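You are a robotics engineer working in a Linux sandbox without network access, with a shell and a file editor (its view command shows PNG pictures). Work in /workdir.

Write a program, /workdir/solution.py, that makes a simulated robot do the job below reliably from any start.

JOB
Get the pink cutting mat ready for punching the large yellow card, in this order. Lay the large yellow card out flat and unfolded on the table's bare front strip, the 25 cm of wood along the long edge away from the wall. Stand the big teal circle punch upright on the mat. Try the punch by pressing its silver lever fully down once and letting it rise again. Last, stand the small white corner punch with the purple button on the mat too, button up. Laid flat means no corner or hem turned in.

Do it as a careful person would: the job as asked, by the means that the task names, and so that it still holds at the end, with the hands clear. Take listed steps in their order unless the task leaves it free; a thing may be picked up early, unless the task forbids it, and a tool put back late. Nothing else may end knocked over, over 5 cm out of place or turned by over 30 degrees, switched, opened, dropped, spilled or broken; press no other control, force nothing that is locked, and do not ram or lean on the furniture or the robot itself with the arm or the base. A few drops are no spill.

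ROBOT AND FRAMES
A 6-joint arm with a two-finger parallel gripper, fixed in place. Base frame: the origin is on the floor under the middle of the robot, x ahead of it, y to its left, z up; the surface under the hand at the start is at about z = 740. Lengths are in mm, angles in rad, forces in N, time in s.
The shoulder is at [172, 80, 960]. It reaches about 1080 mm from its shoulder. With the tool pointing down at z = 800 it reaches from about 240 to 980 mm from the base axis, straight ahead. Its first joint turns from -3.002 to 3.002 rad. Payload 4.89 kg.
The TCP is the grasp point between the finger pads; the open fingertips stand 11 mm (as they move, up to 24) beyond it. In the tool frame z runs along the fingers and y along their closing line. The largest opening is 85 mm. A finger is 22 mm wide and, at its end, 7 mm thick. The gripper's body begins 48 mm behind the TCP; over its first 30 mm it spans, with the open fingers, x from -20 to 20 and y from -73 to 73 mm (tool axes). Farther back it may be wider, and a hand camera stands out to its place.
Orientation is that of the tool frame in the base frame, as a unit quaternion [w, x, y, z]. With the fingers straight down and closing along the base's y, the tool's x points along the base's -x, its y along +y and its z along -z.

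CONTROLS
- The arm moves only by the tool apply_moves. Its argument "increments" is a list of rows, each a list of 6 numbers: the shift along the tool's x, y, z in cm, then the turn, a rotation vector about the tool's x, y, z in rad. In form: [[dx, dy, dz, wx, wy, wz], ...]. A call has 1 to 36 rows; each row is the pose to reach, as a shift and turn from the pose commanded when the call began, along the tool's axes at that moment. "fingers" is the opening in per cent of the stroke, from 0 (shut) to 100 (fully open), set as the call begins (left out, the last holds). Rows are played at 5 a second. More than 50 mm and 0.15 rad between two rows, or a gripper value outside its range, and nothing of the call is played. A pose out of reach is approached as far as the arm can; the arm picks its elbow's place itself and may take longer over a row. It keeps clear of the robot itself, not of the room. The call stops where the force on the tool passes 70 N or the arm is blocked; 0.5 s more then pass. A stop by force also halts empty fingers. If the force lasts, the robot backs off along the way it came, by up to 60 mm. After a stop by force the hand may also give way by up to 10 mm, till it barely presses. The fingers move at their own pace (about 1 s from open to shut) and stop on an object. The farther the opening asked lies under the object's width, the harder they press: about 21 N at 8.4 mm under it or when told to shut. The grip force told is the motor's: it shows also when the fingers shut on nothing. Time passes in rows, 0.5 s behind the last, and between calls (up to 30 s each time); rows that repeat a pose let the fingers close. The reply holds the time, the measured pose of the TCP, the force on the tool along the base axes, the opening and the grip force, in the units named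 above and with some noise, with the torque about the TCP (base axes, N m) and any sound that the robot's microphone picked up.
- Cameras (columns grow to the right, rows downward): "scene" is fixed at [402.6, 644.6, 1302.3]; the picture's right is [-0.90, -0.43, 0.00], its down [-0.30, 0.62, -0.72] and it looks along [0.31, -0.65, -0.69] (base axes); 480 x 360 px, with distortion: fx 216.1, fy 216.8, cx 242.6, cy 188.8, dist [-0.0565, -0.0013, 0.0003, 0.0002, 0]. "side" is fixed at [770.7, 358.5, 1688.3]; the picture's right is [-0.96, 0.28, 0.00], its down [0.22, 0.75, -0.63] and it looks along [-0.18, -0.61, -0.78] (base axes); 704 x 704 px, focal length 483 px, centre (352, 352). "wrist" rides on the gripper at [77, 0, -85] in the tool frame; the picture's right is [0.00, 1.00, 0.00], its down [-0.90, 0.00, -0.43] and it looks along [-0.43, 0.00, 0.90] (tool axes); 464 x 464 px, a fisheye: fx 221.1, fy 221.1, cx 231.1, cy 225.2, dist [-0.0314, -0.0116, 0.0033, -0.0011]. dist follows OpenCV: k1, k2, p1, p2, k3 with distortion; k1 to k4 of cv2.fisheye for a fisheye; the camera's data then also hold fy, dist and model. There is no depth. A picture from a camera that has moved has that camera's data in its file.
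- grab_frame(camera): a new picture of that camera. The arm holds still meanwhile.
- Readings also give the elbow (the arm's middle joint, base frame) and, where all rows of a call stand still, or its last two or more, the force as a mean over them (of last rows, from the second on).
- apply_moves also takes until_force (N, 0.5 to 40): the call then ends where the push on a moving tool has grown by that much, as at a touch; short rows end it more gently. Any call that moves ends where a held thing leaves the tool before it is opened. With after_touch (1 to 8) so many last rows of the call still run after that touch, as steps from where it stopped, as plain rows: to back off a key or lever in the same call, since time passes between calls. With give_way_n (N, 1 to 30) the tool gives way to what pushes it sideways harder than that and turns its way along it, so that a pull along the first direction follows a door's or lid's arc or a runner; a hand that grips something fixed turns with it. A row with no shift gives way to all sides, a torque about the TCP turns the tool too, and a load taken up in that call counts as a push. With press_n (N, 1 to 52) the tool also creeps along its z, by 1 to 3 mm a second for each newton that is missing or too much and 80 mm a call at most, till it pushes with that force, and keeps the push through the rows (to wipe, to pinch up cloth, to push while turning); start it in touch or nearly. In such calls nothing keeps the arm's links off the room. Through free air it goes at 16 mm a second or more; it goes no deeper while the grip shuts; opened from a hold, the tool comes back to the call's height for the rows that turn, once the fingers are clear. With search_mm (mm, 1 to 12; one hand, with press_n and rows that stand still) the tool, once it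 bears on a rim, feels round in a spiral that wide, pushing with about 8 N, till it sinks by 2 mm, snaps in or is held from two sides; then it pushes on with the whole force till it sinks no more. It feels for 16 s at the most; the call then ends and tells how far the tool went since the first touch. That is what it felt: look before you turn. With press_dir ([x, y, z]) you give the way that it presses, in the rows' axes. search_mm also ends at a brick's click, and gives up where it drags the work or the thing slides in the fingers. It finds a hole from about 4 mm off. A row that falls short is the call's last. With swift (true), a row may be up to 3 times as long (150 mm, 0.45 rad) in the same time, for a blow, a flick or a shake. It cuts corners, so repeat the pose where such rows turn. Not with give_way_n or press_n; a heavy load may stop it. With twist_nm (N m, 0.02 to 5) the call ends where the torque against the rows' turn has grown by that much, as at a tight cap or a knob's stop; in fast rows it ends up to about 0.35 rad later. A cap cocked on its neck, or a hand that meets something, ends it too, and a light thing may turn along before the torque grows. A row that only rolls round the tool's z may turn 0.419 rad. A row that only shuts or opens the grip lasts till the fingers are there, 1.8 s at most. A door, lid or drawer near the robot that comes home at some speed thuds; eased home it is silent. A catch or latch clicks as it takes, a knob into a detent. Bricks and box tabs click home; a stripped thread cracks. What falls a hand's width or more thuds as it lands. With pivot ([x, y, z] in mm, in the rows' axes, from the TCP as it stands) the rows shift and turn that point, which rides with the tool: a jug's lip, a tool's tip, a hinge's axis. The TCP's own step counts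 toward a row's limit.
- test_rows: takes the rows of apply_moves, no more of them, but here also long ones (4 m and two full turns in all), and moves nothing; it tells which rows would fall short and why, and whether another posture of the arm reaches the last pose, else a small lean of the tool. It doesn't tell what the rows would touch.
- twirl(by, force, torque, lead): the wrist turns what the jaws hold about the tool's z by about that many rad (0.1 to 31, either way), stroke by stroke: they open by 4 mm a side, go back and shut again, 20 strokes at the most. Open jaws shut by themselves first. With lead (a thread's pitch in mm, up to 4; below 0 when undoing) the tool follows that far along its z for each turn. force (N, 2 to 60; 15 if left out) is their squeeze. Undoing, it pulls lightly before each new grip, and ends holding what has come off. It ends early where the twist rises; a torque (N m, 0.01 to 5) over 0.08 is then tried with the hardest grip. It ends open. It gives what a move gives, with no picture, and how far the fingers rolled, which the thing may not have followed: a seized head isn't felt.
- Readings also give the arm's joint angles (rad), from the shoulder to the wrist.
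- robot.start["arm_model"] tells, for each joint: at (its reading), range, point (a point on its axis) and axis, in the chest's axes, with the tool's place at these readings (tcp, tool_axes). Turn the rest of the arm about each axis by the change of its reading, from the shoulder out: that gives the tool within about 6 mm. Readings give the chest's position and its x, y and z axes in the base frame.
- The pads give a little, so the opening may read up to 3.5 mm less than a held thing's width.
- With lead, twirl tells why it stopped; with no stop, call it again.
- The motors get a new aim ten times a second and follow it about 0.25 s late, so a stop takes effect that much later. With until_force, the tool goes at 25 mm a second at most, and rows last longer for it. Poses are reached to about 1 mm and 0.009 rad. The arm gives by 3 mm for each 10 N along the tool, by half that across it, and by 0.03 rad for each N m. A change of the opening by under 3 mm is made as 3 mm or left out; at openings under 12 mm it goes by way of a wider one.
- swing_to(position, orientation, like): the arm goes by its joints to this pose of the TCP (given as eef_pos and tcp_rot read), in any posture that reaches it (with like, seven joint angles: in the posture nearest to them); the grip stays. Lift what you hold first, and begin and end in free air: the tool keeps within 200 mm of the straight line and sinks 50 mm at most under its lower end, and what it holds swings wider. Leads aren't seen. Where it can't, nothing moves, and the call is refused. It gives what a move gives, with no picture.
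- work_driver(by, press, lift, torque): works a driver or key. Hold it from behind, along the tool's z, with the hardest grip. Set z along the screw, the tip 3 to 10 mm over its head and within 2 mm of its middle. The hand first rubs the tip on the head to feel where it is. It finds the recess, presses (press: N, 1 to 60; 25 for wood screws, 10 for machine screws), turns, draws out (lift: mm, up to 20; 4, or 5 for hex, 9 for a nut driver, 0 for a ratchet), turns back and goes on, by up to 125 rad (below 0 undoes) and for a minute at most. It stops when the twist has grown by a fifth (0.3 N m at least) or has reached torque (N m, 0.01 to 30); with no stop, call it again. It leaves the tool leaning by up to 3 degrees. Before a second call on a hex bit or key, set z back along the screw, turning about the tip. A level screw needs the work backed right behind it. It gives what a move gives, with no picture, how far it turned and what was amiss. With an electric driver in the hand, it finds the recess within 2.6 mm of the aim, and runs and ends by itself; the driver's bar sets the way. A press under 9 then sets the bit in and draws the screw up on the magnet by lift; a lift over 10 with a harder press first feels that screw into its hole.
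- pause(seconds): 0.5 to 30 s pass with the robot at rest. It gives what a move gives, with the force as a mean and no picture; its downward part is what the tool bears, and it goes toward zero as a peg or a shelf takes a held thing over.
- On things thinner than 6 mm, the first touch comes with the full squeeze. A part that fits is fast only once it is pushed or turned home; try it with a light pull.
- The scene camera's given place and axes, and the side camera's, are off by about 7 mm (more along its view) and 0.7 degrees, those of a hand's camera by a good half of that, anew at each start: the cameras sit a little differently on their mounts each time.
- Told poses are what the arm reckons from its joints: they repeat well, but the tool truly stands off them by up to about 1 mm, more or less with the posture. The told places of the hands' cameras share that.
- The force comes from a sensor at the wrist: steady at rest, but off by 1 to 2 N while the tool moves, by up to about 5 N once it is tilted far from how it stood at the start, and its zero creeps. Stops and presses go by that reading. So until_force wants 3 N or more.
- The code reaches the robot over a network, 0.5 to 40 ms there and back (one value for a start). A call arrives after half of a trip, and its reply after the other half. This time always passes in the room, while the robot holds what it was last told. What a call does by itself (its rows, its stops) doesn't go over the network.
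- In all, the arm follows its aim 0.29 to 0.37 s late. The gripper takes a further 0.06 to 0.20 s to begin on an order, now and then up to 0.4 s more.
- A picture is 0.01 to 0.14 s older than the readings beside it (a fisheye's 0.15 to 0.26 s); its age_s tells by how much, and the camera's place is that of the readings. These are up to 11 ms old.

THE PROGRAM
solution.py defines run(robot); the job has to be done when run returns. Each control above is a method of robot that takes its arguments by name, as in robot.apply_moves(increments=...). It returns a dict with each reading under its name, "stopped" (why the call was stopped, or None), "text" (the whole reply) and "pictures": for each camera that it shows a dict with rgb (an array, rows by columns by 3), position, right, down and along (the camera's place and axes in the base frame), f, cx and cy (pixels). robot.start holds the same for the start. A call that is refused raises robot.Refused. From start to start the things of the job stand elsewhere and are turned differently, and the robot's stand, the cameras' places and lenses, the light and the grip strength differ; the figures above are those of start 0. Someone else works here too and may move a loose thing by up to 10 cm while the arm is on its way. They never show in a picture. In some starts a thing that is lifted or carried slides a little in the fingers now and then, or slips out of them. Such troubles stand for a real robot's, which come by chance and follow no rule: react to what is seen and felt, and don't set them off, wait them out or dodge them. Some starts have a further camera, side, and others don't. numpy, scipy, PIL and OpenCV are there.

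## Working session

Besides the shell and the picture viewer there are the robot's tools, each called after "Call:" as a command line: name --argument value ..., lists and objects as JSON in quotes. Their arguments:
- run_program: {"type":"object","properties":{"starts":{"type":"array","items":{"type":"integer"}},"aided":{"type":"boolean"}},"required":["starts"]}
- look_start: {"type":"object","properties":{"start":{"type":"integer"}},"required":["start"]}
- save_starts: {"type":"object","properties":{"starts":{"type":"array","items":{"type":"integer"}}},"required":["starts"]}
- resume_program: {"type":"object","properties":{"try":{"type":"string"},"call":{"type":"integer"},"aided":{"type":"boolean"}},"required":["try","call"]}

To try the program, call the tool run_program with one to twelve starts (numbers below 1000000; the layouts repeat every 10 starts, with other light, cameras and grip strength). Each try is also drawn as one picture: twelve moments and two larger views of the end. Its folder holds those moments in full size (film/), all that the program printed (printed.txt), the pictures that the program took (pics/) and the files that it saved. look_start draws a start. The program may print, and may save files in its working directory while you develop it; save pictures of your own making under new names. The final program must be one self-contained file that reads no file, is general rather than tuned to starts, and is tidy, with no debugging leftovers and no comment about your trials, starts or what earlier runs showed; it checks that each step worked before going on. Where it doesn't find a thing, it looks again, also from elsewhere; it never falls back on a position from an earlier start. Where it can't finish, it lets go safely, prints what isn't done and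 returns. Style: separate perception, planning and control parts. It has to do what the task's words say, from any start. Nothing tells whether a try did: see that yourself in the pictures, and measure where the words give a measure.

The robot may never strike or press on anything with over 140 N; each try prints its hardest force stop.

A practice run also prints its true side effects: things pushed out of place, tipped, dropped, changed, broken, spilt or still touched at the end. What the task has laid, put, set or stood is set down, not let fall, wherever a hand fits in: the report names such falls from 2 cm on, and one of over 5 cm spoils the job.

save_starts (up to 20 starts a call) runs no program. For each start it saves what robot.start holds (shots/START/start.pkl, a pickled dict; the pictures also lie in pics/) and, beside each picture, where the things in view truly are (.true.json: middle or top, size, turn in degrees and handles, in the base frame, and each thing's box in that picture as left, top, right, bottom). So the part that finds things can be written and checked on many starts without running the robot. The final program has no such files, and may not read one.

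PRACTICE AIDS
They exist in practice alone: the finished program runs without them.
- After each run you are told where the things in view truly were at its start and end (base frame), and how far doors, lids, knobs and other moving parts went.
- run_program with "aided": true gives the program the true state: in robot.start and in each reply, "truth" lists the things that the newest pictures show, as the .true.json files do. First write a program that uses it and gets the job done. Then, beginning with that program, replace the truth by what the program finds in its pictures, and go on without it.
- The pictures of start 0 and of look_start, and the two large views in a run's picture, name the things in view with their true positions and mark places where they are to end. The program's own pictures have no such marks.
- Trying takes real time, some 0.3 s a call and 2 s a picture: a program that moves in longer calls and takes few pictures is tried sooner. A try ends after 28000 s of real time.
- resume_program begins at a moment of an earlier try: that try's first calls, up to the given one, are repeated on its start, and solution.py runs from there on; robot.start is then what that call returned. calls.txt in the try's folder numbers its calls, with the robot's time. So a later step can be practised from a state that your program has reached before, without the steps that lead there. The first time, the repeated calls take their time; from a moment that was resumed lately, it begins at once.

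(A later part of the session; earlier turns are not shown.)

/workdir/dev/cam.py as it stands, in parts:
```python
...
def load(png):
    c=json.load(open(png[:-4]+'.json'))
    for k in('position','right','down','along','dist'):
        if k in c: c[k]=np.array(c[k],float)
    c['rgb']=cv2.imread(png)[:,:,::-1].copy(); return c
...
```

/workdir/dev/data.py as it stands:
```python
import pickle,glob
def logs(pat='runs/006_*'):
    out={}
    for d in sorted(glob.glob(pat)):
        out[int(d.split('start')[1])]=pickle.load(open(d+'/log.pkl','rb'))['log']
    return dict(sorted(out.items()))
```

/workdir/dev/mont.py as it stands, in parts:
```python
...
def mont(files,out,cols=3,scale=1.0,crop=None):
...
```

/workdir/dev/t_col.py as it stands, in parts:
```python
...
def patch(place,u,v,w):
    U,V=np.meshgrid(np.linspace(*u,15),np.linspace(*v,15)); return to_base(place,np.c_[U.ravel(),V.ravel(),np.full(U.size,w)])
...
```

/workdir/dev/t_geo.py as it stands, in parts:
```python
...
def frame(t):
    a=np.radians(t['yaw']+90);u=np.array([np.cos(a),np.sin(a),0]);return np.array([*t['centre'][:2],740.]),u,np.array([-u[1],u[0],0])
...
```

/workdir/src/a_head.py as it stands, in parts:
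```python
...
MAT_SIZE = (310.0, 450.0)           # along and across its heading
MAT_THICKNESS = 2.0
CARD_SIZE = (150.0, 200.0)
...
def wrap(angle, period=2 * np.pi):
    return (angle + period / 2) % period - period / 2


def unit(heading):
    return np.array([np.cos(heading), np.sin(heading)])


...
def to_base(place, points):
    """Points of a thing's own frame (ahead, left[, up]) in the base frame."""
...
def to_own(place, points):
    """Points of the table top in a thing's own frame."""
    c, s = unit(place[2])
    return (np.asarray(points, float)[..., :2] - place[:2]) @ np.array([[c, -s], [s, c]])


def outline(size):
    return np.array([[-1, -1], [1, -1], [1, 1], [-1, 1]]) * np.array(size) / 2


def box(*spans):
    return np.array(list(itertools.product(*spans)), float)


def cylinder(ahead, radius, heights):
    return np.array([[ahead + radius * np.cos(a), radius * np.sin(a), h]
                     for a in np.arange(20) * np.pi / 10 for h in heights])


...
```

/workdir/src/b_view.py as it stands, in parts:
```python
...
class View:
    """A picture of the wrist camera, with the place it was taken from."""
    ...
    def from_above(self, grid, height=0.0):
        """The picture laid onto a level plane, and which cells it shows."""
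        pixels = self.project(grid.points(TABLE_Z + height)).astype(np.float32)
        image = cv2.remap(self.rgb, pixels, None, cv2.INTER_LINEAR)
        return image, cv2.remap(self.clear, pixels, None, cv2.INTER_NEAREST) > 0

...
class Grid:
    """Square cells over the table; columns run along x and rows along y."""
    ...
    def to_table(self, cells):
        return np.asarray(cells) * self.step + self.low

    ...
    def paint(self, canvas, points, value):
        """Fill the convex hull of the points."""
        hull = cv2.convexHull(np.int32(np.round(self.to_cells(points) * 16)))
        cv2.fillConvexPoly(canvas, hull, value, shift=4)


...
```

View /workdir/m.png

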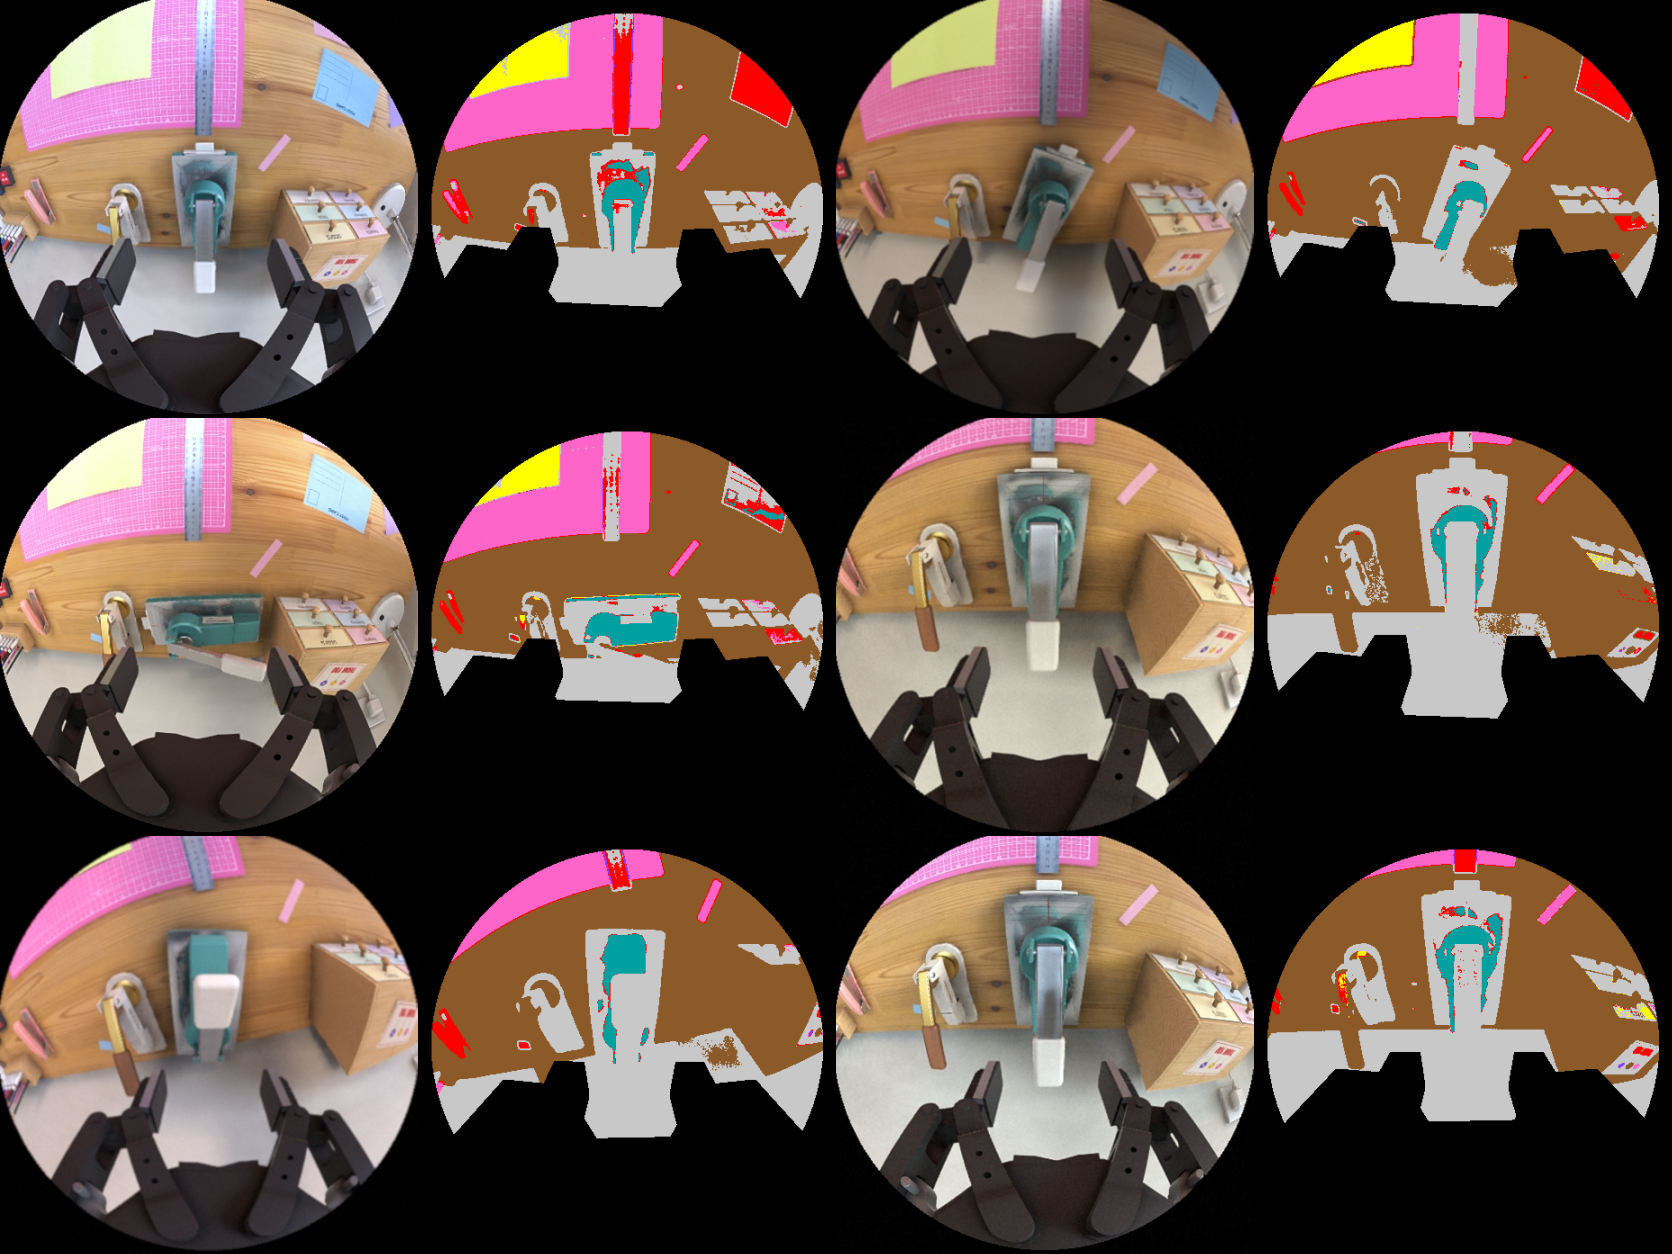

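```bash
cd /workdir && cat > src/c_find.py <<'EOF'


# ----------------------------------------------------------------------------
# Perception: things
# ----------------------------------------------------------------------------

UNSEEN, OTHER, WOOD, PINK, YELLOW, TEAL, PURPLE, GREY = range(8)
HUES = {WOOD: (12, 48, 0.2), YELLOW: (52, 95, 0.1), TEAL: (145, 205, 0.24),
        PURPLE: (235, 280, 0.2), PINK: (288, 352, 0.15)}   # from, to, least saturation


def colour_map(view, grid, height):
    """The colour class of each cell, as the view shows it on a level plane."""
    image, seen = view.from_above(grid, height)
    hue, saturation, _ = cv2.split(cv2.cvtColor(np.float32(image) / 255, cv2.COLOR_RGB2HSV))
    colours = np.where(saturation < 0.2, GREY, OTHER)
    for colour, (low, high, least) in HUES.items():
        colours[(hue > low) & (hue < high) & (saturation > least)] = colour
    return np.uint8(colours * seen)


def finish(rest, **scores):
    """How well each colour class suits a surface."""
    names = ("unseen", "other", "wood", "pink", "yellow", "teal", "purple", "grey")
    return [0.0] + [scores.get(name, rest) for name in names[1:]]


class Shape:
    """A thing as convex parts from the bottom up, each with the finish it shows."""

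    def __init__(self, name, colour, mark, period, parts):
        self.name = name
        self.colour, self.mark = colour, mark   # its telling colour and that patch's middle
        self.period = period                    # the turn after which it looks the same
        self.parts = [points for _, points in parts]
        self.scores = np.array([finish(0)] + [scores for scores, _ in parts])
        self.corners = np.vstack(self.parts)


def slab(size, height, rim=0.0):
    corners = outline(np.add(size, 2 * rim))
    return np.column_stack([corners, np.full(4, height)])


def on_lever(along, beside=0.0, above=0.0, pressed=0.0):
    """A point of the circle punch's lever, in the punch's frame."""
    c, s = unit(LEVER_RAISED - pressed)
    return LEVER_PIVOT + [along * c - above * s, beside, along * s + above * c]


LEVER_PIVOT = np.array([-52.0, 0.0, 76.0])
LEVER_RAISED = np.radians(24)
GROUND = finish(0, wood=0.5, pink=0.5, teal=-0.5, purple=-0.5, grey=-0.5)
STEEL = finish(-1, grey=1, other=1, teal=0.6)
ENAMEL = finish(-1, teal=2, other=0.3, grey=0)
SILVER = finish(-1, grey=1, other=0.3, wood=0)
WHITE = finish(-1, grey=1, other=0.3, purple=0)
LILAC = finish(-1, purple=2, other=0.3)
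PIED = finish(-1, purple=1, grey=1, other=0.3)

MAT = Shape("mat", PINK, (0, 0, MAT_THICKNESS), np.pi, [
    (finish(0, pink=-1, wood=0.5), slab(MAT_SIZE, MAT_THICKNESS, 20)),
    (finish(0, pink=1, wood=-0.5), slab(MAT_SIZE, MAT_THICKNESS))])
CARD = Shape("card", YELLOW, (0, 0, 1.5), np.pi, [
    (finish(0, yellow=-1, wood=1, pink=1), slab(CARD_SIZE, 1.5, 15)),
    (finish(-1, yellow=1, grey=0, other=0), slab(CARD_SIZE, 1.5))])
CIRCLE_PUNCH = Shape("circle punch", TEAL, (15, 0, 40), 2 * np.pi, [
    (GROUND, slab((206, 100), 0, 14)),
    (WHITE, box((-120, -102), (-13, 13), (3, 12))),
    (STEEL, box((-102, 104), (-50, 50), (0, 16))),
    (ENAMEL, cylinder(-32, 29, (20, 55))),
    (ENAMEL, box((-10, 48), (-21, 21), (20, 54))),
    (ENAMEL, box((48, 96), (-23, 23), (16, 46))),
    (ENAMEL, box((-60, -45), (-19, 19), (50, 83))),
    (SILVER, np.array([on_lever(*p) for p in box((-5, 85), (-12, 12), (-3, 4))])),
    (WHITE, np.array([on_lever(*p) for p in box((85, 150), (-16, 16), (-7, 7))]))])
CORNER_PUNCH = Shape("corner punch", PURPLE, (20, 0, 46), 2 * np.pi, [
    (GROUND, slab((100, 80), 0, 12)),
    (WHITE, box((-50, 50), (-40, 40), (0, 6))),
    (PIED, box((-22, 48), (-40, 40), (6, 10))),
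    (WHITE, box((-6, 46), (-32, 32), (10, 30))),
    (LILAC, cylinder(20, 21.5, (30, 46)))])


class Match:
    """Compares a shape, put near a place, with what some views show there."""

    def __init__(self, shape, views, near, step):
        self.shape, self.layers = shape, []
        height = shape.mark[2]
        around = np.vstack([to_base([*near[:2], a], shape.corners) for a in np.arange(8) * np.pi / 4])
        for view in views:
            shadow = np.clip(view.shadow(around, height), near[:2] - 400, near[:2] + 400)
            grid = Grid(shadow.min(0) - 30, shadow.max(0) + 30, step)
            self.layers.append((view, grid, colour_map(view, grid, height)))

    def tally(self, place):
        """How many cells of each part show each colour class."""
        shape, counts = self.shape, 0
        for view, grid, colours in self.layers:
            canvas = np.zeros(grid.shape, np.uint8)
            for number, part in enumerate(shape.parts, 1):
                grid.paint(canvas, view.shadow(to_base(place, part), shape.mark[2]), number)
            counts += cv2.calcHist([canvas, colours], [0, 1], None, shape.scores.shape,
                                   [0, len(shape.scores), 0, 8])
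        return counts

    def score(self, place):
        return (self.tally(place) * self.shape.scores).sum()

    def quality(self, place):
        """From 1 for a perfect likeness down; less where over half of the thing is unseen."""
        counts, scores = self.tally(place), self.shape.scores
        most = scores.max(1, keepdims=True) * counts
        return (counts * scores).sum() / max(most[:, 1:].sum(), most.sum() / 2, 1)

    def climb(self, place, steps):
        """The best place that shifts and turns of shrinking size lead to."""
        radius = np.abs(self.shape.corners[:, :2]).max()
        place, best = np.array(place, float), self.score(place)
        for step in steps:
            for _ in range(12):
                ahead, left = unit(place[2]), unit(place[2] + np.pi / 2)
                moves = step * np.array([[*ahead, 0], [*left, 0], [0, 0, 1 / radius]])
                trials = place + np.vstack([moves, -moves])
                scores = [self.score(trial) for trial in trials]
                if max(scores) <= best:
                    break
                place, best = trials[np.argmax(scores)], max(scores)
        return place


def colour_patches(shape, views, near):
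    """The middles of the largest patches of the shape's telling colour."""
    grid = Grid((50, -1100), (1250, 600), 4.0) if near is None else Grid(near[:2] - 240, near[:2] + 240, 3.0)
    patches = []
    for view in views:
        mask = np.uint8(colour_map(view, grid, shape.mark[2]) == shape.colour)
        mask = cv2.morphologyEx(mask, cv2.MORPH_OPEN, np.ones((3, 3), np.uint8))
        _, _, stats, middles = cv2.connectedComponentsWithStats(mask)
        patches += [(area, grid.to_table(middle)) for area, middle in zip(stats[1:, 4], middles[1:])]
    middles = []
    for area, middle in sorted(patches, key=lambda patch: -patch[0]):
        if area * grid.step ** 2 > 500 and all(np.linalg.norm(middle - m) > 25 for m in middles):
            middles.append(middle)
    return middles[:8]


def find(shape, views, near=None):
    """The shape's place in these views, or None; near narrows the search."""
    size = np.abs(shape.corners[:, :2]).max()
    found = []
    for middle in colour_patches(shape, views, near):
        match = Match(shape, views, middle, size / 25)
        trials = [np.array([*middle - shape.mark[0] * unit(a), a])
                  for a in np.arange(0, shape.period, np.pi / 10)]
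        for trial in sorted(trials, key=match.score)[-3:]:
            place = match.climb(trial, (size / 6, size / 12, size / 24))
            found.append((match.quality(place), place))
    if near is not None:
        found.append((Match(shape, views, near, size / 25).quality(near), near))
    if not found:
        return None
    place = max(found, key=lambda entry: entry[0])[1]
    match = Match(shape, views, place, max(size / 100, 1.0))
    place = match.climb(place, (4, 2, 1, 0.5))
    place[2] = wrap(place[2], shape.period)
    find.q = match.quality(place), sorted(q for q, p in found if np.linalg.norm(p[:2] - place[:2]) > 40 or abs(wrap(p[2] - place[2], shape.period)) > 0.5)[-1:]
    return place if match.quality(place) > LEAST_QUALITY else None


LEAST_QUALITY = 0.0
EOF
cat > dev/t_find.py <<'EOF'
import sys,time;sys.path.insert(0,'dev')
from data import *;from mont import mont
exec(open('src/a_head.py').read()+open('src/b_view.py').read()+open('src/c_find.py').read())
L=logs(); M=pickle.load(open('dev/mounts.pkl','rb'))
def pl(t): return np.array([*t['centre'][:2],np.radians(t['yaw']+90)])
def err(p,t,shape):
    if p is None: return 'NONE'
    e=to_own(t,p[:2]); return '%5.1f %5.1f %5.1f° q%.2f/%.2f'%(*e,np.degrees(wrap(p[2]-t[2],shape.period)),find.q[0],(find.q[1] or [0])[0])
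def cardpl(t):
    c=np.array(t['corners'])[:,:2]; d=c[1]-c[0]
    if np.linalg.norm(d)>175: d=c[2]-c[1]
    return np.array([*c.mean(0),np.arctan2(d[1],d[0])])
which=sys.argv[1]
for s,l in L.items():
    V=[View(e['pic'],e['p'],e['R'],e['gap'],M[s]) for e in l]
    shape,name,sets=dict(m=(MAT,'cutting mat',[[0,1,2],[5]]),k=(CARD,'perforated card',[[0,1,2],[5],[6]]),p=(CIRCLE_PUNCH,'circle punch',[[0,1,2],[7],[8]]),c=(CORNER_PUNCH,'corner rounder',[[0,1,2],[3],[4]]))[which]
    out=[]; near=None; t0=time.time()
    for ks in sets:
        t=l[ks[-1]]['truth'][name]
        T=cardpl(t) if which=='k' else np.array([*t['centre'][:2],0]) if which=='m' else pl(t)
        p=find(shape,[V[k] for k in ks],near); near=p
        out.append(err(p,T,shape))
    print('%2d'%s,' | '.join(out),'%.1fs'%(time.time()-t0))
EOF
for w in m k p c; do echo $w; python3 dev/t_find.py $w; done
```

```text
m
 0   0.7   2.1   0.0° q0.73/0.31 |  -0.4   2.2   0.0° q0.72/0.38 0.3s
 1  -0.8  -1.1   0.0° q0.71/0.33 |   0.2   2.9   0.0° q0.72/0.39 0.2s
k
 0  -1.2  -1.3  -0.1° q0.90/-0.02 |  -0.7  -1.8  -0.1° q0.96/0.00 |  -0.8  -1.8   0.2° q0.98/0.00 0.3s
 1  -1.5   2.0   2.0° q0.87/0.08 |   0.6  -2.0   0.0° q0.95/0.00 |  -1.1  -2.0   0.2° q0.97/0.00 0.2s
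 2  -0.9  -2.5  -0.1° q0.91/0.06 |  -1.4  -1.9  -0.6° q0.95/0.00 |  -2.4  -1.9   0.2° q0.98/0.00 0.2s
 3  -0.2   1.1   0.2° q0.93/0.04 |   1.3   0.6  -0.1° q0.96/0.00 |  -0.4   0.9  -0.2° q0.98/0.00 0.2s
 4   0.1  -0.3   0.0° q0.89/0.08 |  -1.0  -2.6   0.9° q0.95/0.00 |  -1.5  -2.1   0.2° q0.98/0.00 0.2s
 5  -2.7  -1.0  -0.1° q0.92/-0.00 |  -0.7  -0.0   0.7° q0.95/0.00 |  -1.0   0.5  -0.1° q0.98/0.00 0.3s
 6  -1.3  -0.9   0.2° q0.94/-0.00 |  -0.3  -1.4   0.2° q0.97/0.00 |  -1.1  -0.6  -0.1° q0.98/0.00 0.2s
 7  -2.8  -2.7  -1.6° q0.89/0.06 |  -2.0  -0.7   0.0° q0.95/0.00 |  -1.9  -3.0   0.1° q0.98/0.00 0.2s
 8  -4.3  -3.2   0.2° q0.89/0.03 |  -0.8  -1.3   0.9° q0.94/0.00 |  -1.0  -0.4   0.3° q0.97/0.00 0.2s
 9  -0.0   0.5  -0.1° q0.94/0.02 |  -0.0   0.5  -0.1° q0.97/0.00 |  -0.7  -0.6  -0.1° q0.98/0.00 0.2s
26   0.9   0.2  -0.1° q0.89/0.06 |   0.9  -0.8   0.2° q0.95/0.00 |  -1.2  -1.1   0.2° q0.98/0.00 0.2s
38   0.4   0.2   0.1° q0.91/0.02 |  -1.0  -1.8   0.6° q0.96/0.00 |  -1.0  -0.9   0.0° q0.98/0.00 0.2s
p
 0   3.3   1.7 -180.0° q0.42/0.38 |   0.7   0.6  -0.3° q0.93/0.64 |   1.1   1.1  -0.3° q0.88/0.00 0.8s
 1  52.2  12.6 -177.8° q0.17/0.14 |  -1.3   0.9   0.6° q0.87/0.30 |   0.7   0.9   0.1° q0.90/0.00 0.5s
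 2 -1065.5 592.8 -59.9° q0.16/0.06 | NONE |   1.6   2.5  -0.4° q0.92/0.00 0.5s
 3 -55.4 -60.0  88.0° q0.10/0.09 |  -3.2  -5.2  -2.0° q0.77/0.60 |  -2.9   1.0   0.5° q0.84/0.51 0.3s
 4 -232.2 271.9 -114.5° q0.20/0.17 | -236.0 273.5 -85.4° q0.61/0.28 | NONE 0.4s
 5 1004.7 -271.6  90.4° q0.26/0.15 | NONE |  -2.6   1.3   0.9° q0.92/0.67 0.7s
 6 -295.1 -937.3 -65.6° q0.20/0.12 | NONE |   1.6   1.2  -0.3° q0.94/0.00 0.8s
 7 -1066.8 550.4 -60.8° q0.23/0.00 | NONE |   1.6   1.4   0.6° q0.92/0.00 0.4s
 8  36.1 1003.7 165.9° q0.28/0.25 | NONE |  -4.0  -1.0   0.0° q0.88/0.74 0.6s
 9   4.8  -1.7  -0.2° q0.65/0.47 |   1.8  -1.5   0.4° q0.89/0.00 |  -1.1  -1.3   0.1° q0.92/0.00 0.7s
26   9.0   3.3   0.1° q0.32/0.26 |  -0.2  -0.5   0.1° q0.89/0.00 |   1.9  -1.1   0.0° q0.92/0.00 0.4s
38 112.3 1025.2 -167.0° q0.26/0.23 | NONE |  -3.5  -1.6   0.0° q0.90/0.72 0.6s
c
 0   1.5  -0.6  -0.0° q0.81/0.22 |   2.3  -2.1   0.1° q0.84/0.00 |   3.2  -3.0  -0.5° q0.78/0.00 0.3s
 1   2.2  -0.7  -1.3° q0.66/0.07 |  -0.1   0.6  -0.9° q0.74/0.00 |  -0.3   0.9   0.2° q0.71/0.00 0.2s
 2   4.3  -2.4   0.8° q0.76/0.11 |   3.8  -3.3   0.4° q0.78/0.00 |   3.8  -2.8   0.4° q0.78/0.00 0.2s
 3   1.5   0.8   0.5° q0.63/0.00 |   1.6   1.2   0.2° q0.78/0.00 |   1.4   1.6  -0.5° q0.74/-0.44 0.2s
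 4   4.7  -0.9   1.9° q0.65/0.07 |   3.5  -1.4   0.6° q0.78/0.00 |   5.1  -2.6   0.3° q0.73/0.00 0.2s
 5   1.2  -0.2   0.1° q0.85/0.17 |   1.2  -0.2   0.6° q0.83/0.00 |   1.8  -0.8   0.1° q0.79/0.00 0.2s
 6   1.3   0.3  -0.1° q0.78/0.19 |   0.8   1.2   0.6° q0.82/0.00 |   0.9   2.0   0.1° q0.77/0.00 0.2s
 7   1.2   0.1   0.6° q0.78/0.12 |  -0.7   3.4   0.2° q0.82/0.00 |  -0.3   3.5   1.5° q0.79/0.00 0.2s
 8  -0.0  -0.3   0.5° q0.82/0.13 |  -0.4   0.7   0.9° q0.85/0.00 |  -0.6   0.9   0.5° q0.81/0.00 0.2s
 9 -830.8 769.7 -53.6° q0.24/0.09 | NONE |  -3.4   2.2   0.5° q0.78/0.00 0.2s
26   2.4  -0.1  -0.1° q0.72/0.10 |   1.1   0.3  -0.4° q0.80/0.00 |   1.7   2.3   0.2° q0.74/0.00 0.2s
38  -0.0  -1.3   0.3° q0.85/0.17 |   0.3  -1.0   0.2° q0.88/0.00 |   0.0  -0.2   0.4° q0.79/0.00 0.2sTraceback (most recent call last):
  File "/workdir/dev/t_find.py", line 19, in <module>
    t=l[ks[-1]]['truth'][name]
      ~~~~~~~~~~~~~~~~~~^^^^^^
KeyError: 'cutting mat'
```

```bash
cd /workdir && cat > dev/t_edge.py <<'EOF'
import sys,time;sys.path.insert(0,'dev')
from data import *;from mont import mont
exec(open('src/a_head.py').read()+open('src/b_view.py').read())
L=logs(); M=pickle.load(open('dev/mounts.pkl','rb'))
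ims=[]
for s in (0,1,3,5,8,38):
    l=L[s]; ex=l[-1]['truth']['table front strip']['top'][0]-125
    for e in l[:3]:
        v=View(e['pic'],e['p'],e['R'],e['gap'],M[s]); g=Grid((ex-90,-900),(ex+90,300),2.0)
        im,seen=v.from_above(g); im=im*seen[...,None]; im[:8,45]=(255,0,0); ims.append(im[:,:,::-1].copy())
mont(ims,'m.png',18)
EOF
python3 dev/t_edge.py
```

```text
(no output)
```

View /workdir/m.png

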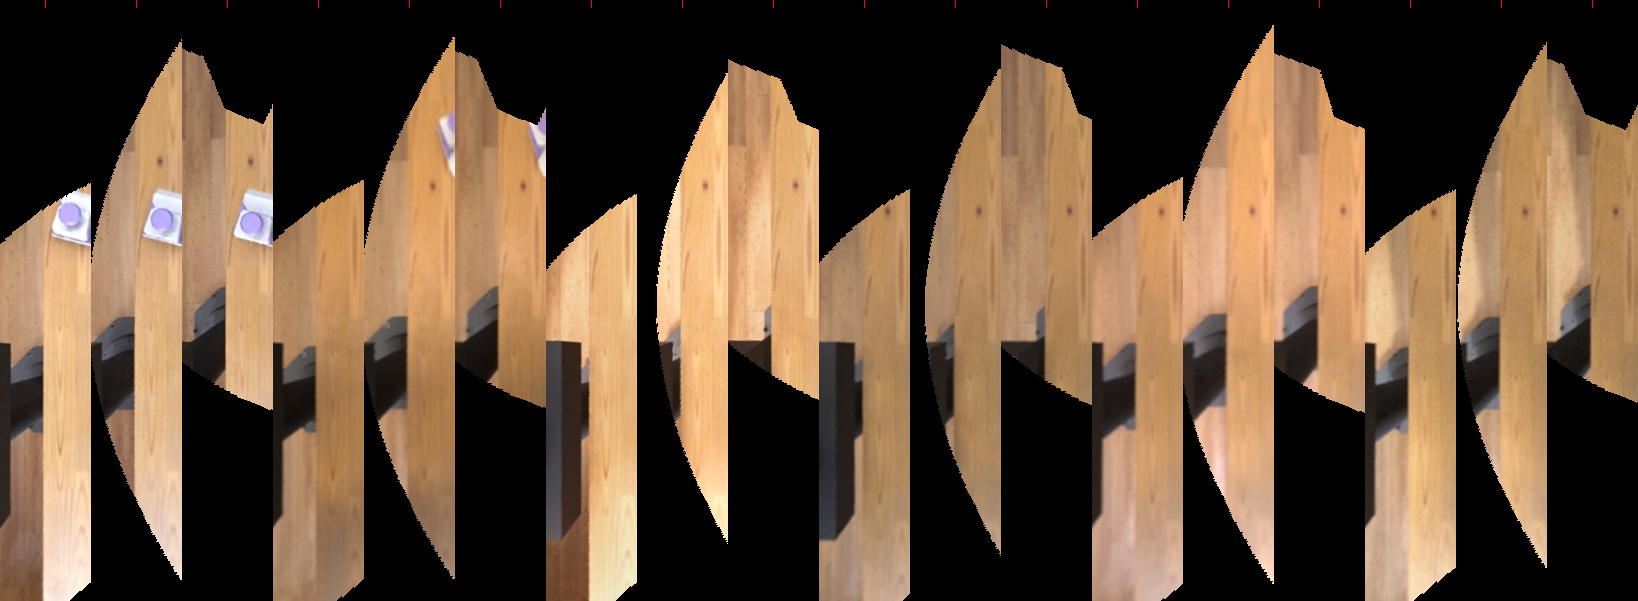

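```bash
cd /workdir && cat > dev/t_edge2.py <<'EOF'
import sys,time;sys.path.insert(0,'dev')
from data import *;from mont import mont
exec(open('src/a_head.py').read()+open('src/b_view.py').read())
L=logs(); M=pickle.load(open('dev/mounts.pkl','rb'))
def edge(views, mat):
    grid = Grid((0, -900), (600, 300), 2.0)
    total, count = np.zeros((2, *grid.shape), np.float32)
    for view in views:
        image, seen = view.from_above(grid)
        level = cv2.GaussianBlur(np.log(np.float32(image) + 10), (0, 0), sigmaX=1.0, sigmaY=3.0)
        slope = np.gradient(level[..., 1] - level[..., 2], axis=1)
        slope2 = np.gradient(level[..., 1] - level[..., 0], axis=1)
        seen = cv2.erode(np.uint8(seen), np.ones((19, 9), np.uint8))
        total += seen * np.minimum(np.hypot(slope, 2*slope2) / CAP, 1)
        count += seen
    points = grid.points(0)
    used = (count > 0) & (points[..., 0] < mat[0] - 155 - 100)
    points, total, count = points[used][:, :2], total[used], count[used]
    res=[]
    for heading in np.radians(np.arange(-10, 10.1, 0.25)):
        depth = points @ unit(heading)
        bins = np.int32((depth - depth.min()) / grid.step+0.5)
        strength = np.bincount(bins, total) / np.maximum(np.bincount(bins, count), 500)
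        res+=[(st, depth.min()+i*grid.step, heading) for i,st in enumerate(strength)]
    res.sort(reverse=True); b=res[0]
    sec=next(r for r in res if abs(r[1]-b[1])>25)
    return np.array([*b[1]*unit(b[2]),b[2]]), b[0], sec[0]
for CAP in (0.02,0.04):
  for s,l in L.items():
    ex=l[-1]['truth']['table front strip']['top'][0]-125
    V=[View(e['pic'],e['p'],e['R'],e['gap'],M[s]) for e in l[:3]]
    t=time.time(); e,a,b=edge(V,[ex+465])
    print(s,[round(float(to_own(e,[ex,y])[0])) for y in (-700,100)],'%.2f %.2f %.1fs'%(a,b,time.time()-t))
EOF
python3 dev/t_edge2.py
```

```text
0 [5, 5] 1.00 0.74 0.4s
1 [5, 5] 0.98 0.67 0.4s
2 [5, 5] 1.00 0.66 0.4s
3 [5, 5] 0.99 0.85 0.3s
4 [5, 5] 0.96 0.67 0.4s
5 [4, 7] 0.98 0.61 0.3s
6 [5, 5] 0.98 0.68 0.4s
7 [7, 7] 1.00 0.62 0.4s
8 [5, 5] 0.98 0.67 0.4s
9 [1, 8] 0.98 0.72 0.3s
26 [7, 7] 0.99 0.65 0.4s
38 [5, 5] 1.00 0.71 0.4s
0 [5, 5] 0.86 0.54 0.4s
1 [5, 5] 0.88 0.48 0.4s
2 [5, 5] 0.80 0.47 0.4s
3 [5, 5] 0.91 0.66 0.3s
4 [5, 5] 0.74 0.47 0.4s
5 [2, 5] 0.75 0.46 0.3s
6 [7, 4] 0.81 0.48 0.5s
7 [7, 7] 0.82 0.47 0.4s
8 [2, 5] 0.85 0.49 0.4s
9 [3, 3] 0.78 0.53 0.3s
26 [7, 4] 0.75 0.47 0.5s
38 [2, 5] 0.87 0.51 0.4s
```

```bash
cd /workdir && grep -h -o ".\{120\}own body.\{200\}" -r runs/*/printed.txt runs/*/calls.txt | head -3; python3 - <<'EOF'
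import pickle,numpy as np
for s in range(0,20,3):
    d=pickle.load(open(f'shots/{s}/start.pkl','rb')); m=d['arm_model']
    if s==0: print({k:(v if k not in('pictures','text') else '..') for k,v in d.items()})
    print(s,d['eef_pos'],d['tcp_rot'],d['chest position'],d['joint angles'])
EOF
head -c 1500 runs/005_start7/printed.txt
```

```text
{'stopped': None, 'text': '..', 'clock': 0.0, 'eef_pos': [505.3, -394.8, 1123.1], 'tcp_rot': [0.0, 0.0, 1.0, 0.0], 'force': [0.0, 0.0, 0.0], 'torque': [0.0, 0.0, 0.0], 'finger_gap': 85.3, 'finger_force': 0.0, 'joint angles': [-0.953, 0.208, 0.0, 1.391, 1.599, 1.571, -0.951], 'elbow': [117.0, -67.9, 1375.9], 'chest position': [-0.1, 0.0, 960.0], 'chest axes': [[1.0, -0.0002, 0.0], [0.0002, 1.0, 0.0], [0.0, 0.0, 1.0]], 'pictures': '..', 'arm_model': {'at': [-0.95225, 0.20822, 0.0, 1.39033, 1.59837, 1.5708, -0.95208], 'range': [[-2.96706, 2.96706], [-1.65806, 1.95477], [0.0, 0.0], [0.03491, 2.86234], [-1.15192, 4.76475], [-2.96706, 2.96706], [-3.05433, 3.05433]], 'point': [[60.0, 0.0, 0.0], [172.4, 80.0, 0.0], [172.4, 80.0, 0.0], [116.7, -67.5, 415.8], [343.9, -386.8, 404.9], [447.4, -313.1, 404.9], [505.3, -394.6, 304.9]], 'axis': [[0.0, 0.0, 1.0], [0.8147, 0.5799, 0.0], [0.0, 0.0, 0.0], [0.8147, 0.5799, 0.0], [-0.8147, -0.5799, 0.0], [-0.5799, 0.8147, 0.0002], [-0.0002, 0.0001, -1.0]], 'slides': [False, False, False, False, False, False, False], 'tcp': [505.3, -394.6, 162.9], 'tool_axes': [[-1.0, 0.0002, 0.0002], [0.0002, 1.0, 0.0001], [-0.0002, 0.0001, -1.0]]}}
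0 [505.3, -394.8, 1123.1] [0.0, 0.0, 1.0, 0.0] [-0.1, 0.0, 960.0] [-0.953, 0.208, 0.0, 1.391, 1.599, 1.571, -0.951]
3 [607.1, 121.6, 1136.5] [0.001, 0.0, 1.0, 0.0] [0.0, 0.1, 960.0] [-0.023, 0.122, 0.0, 1.457, 1.581, 1.571, -0.023]
6 [500.8, -268.9, 1147.6] [0.0, 0.0, 1.0, 0.0] [-0.0, -0.1, 960.0] [-0.81, 0.016, 0.0, 1.543, 1.559, 1.571, -0.81]
9 [591.8, 96.1, 1047.0] [0.0, 0.0, 1.0, 0.0] [0.1, -0.1, 960.0] [-0.072, 0.101, 0.0, 1.71, 1.813, 1.571, -0.072]
12 [269.8, -491.2, 1143.6] [0.0, 0.0, 1.0, 0.0] [0.1, -0.0, 959.9] [-1.421, 0.059, 0.0, 1.508, 1.567, 1.571, -1.421]
15 [312.3, -442.6, 1094.3] [0.0, 0.0, 1.0, 0.0] [0.0, 0.1, 959.9] [-1.318, 0.007, 0.0, 1.689, 1.695, 1.571, -1.319]
18 [375.8, -349.4, 1049.4] [0.001, 0.0, 1.0, 0.0] [0.2, -0.1, 960.1] [-1.126, -0.07, 0.0, 1.878, 1.81, 1.569, -1.126]
over None 3.1 [699.7, -100.1, 1000.4] [-0.2, -0.9, 0.3] [0.14, -0.01, -0.01] 85.2 0.1 []
over None 6.5 [1042.5, -71.9, 914.9] [-0.1, -1.2, 1.9] [0.12, 0.08, 0.1] 55.2 0.2 []
down None 8.2 [1071.8, -70.6, 852.3] [-0.5, -0.9, 2.1] [0.09, 0.05, 0.09] 55.2 0.1 []
grip None 10.7 [1071.8, -70.3, 852.2] [-0.74, -0.39, 2.44] [0.2, 0.11, 0.0] 33.6 29.7 []
lift None 12.9 [1071.8, -71.9, 873.4] [-0.06, -0.54, -11.57] [0.01, 0.08, 0.06] 33.6 29.7 []
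    {'name': 'circle punch', 'centre': [1059.0, -72.0, 800.0], 'yaw': -90.0, 'tilt': 6, 'foot_top_z': [748.0, 851.0]}
    {'name': 'circle punch lever', 'centre': [1076.0, -72.0, 870.0], 'handles': [[1108.0, -72.0, 888.0]], 'pivot': [1004.0, -73.0, 829.0], 'now': -0.0}
carry None 18.6 [770.7, -69.2, 874.0] [-0.24, -0.41, -11.57] [0.01, 0.12, 0.04] 33.6 30.3 []
carry None 21.9 [769.4, -190.0, 874.2] [-0.31, -0.47, -11.28] [-0.02, 0.11, 0.05] 33.6 29.9 []
    {'name': 'circle punch', 'centre': [759.0, -191.0, 799.0], 'yaw': -90.0, 'tilt': 8, 'foot_top_z': [745.0, 854.0]}
    {'name': 'circle punch lever', 'centre': [774.0, -191.0, 870.0], 'handles': [[805.0, -190.0, 889.0]], 'pivot': [703.0, -191.0, 827.0], 'now': -0.0}
down stopped in row 13: the force on the tool changed by as much as was asked; the commanded pose now lies on the row's line, as far along as the tool got 25.0 [768.9, -189.9, 855.4] [0.0, -1.4, -9.3] [0.05, 0.2, 0.11] 33.6 30.2 [('stopped in row 13', "the force on the tool changed by as much as was asked; the commanded pose now
```

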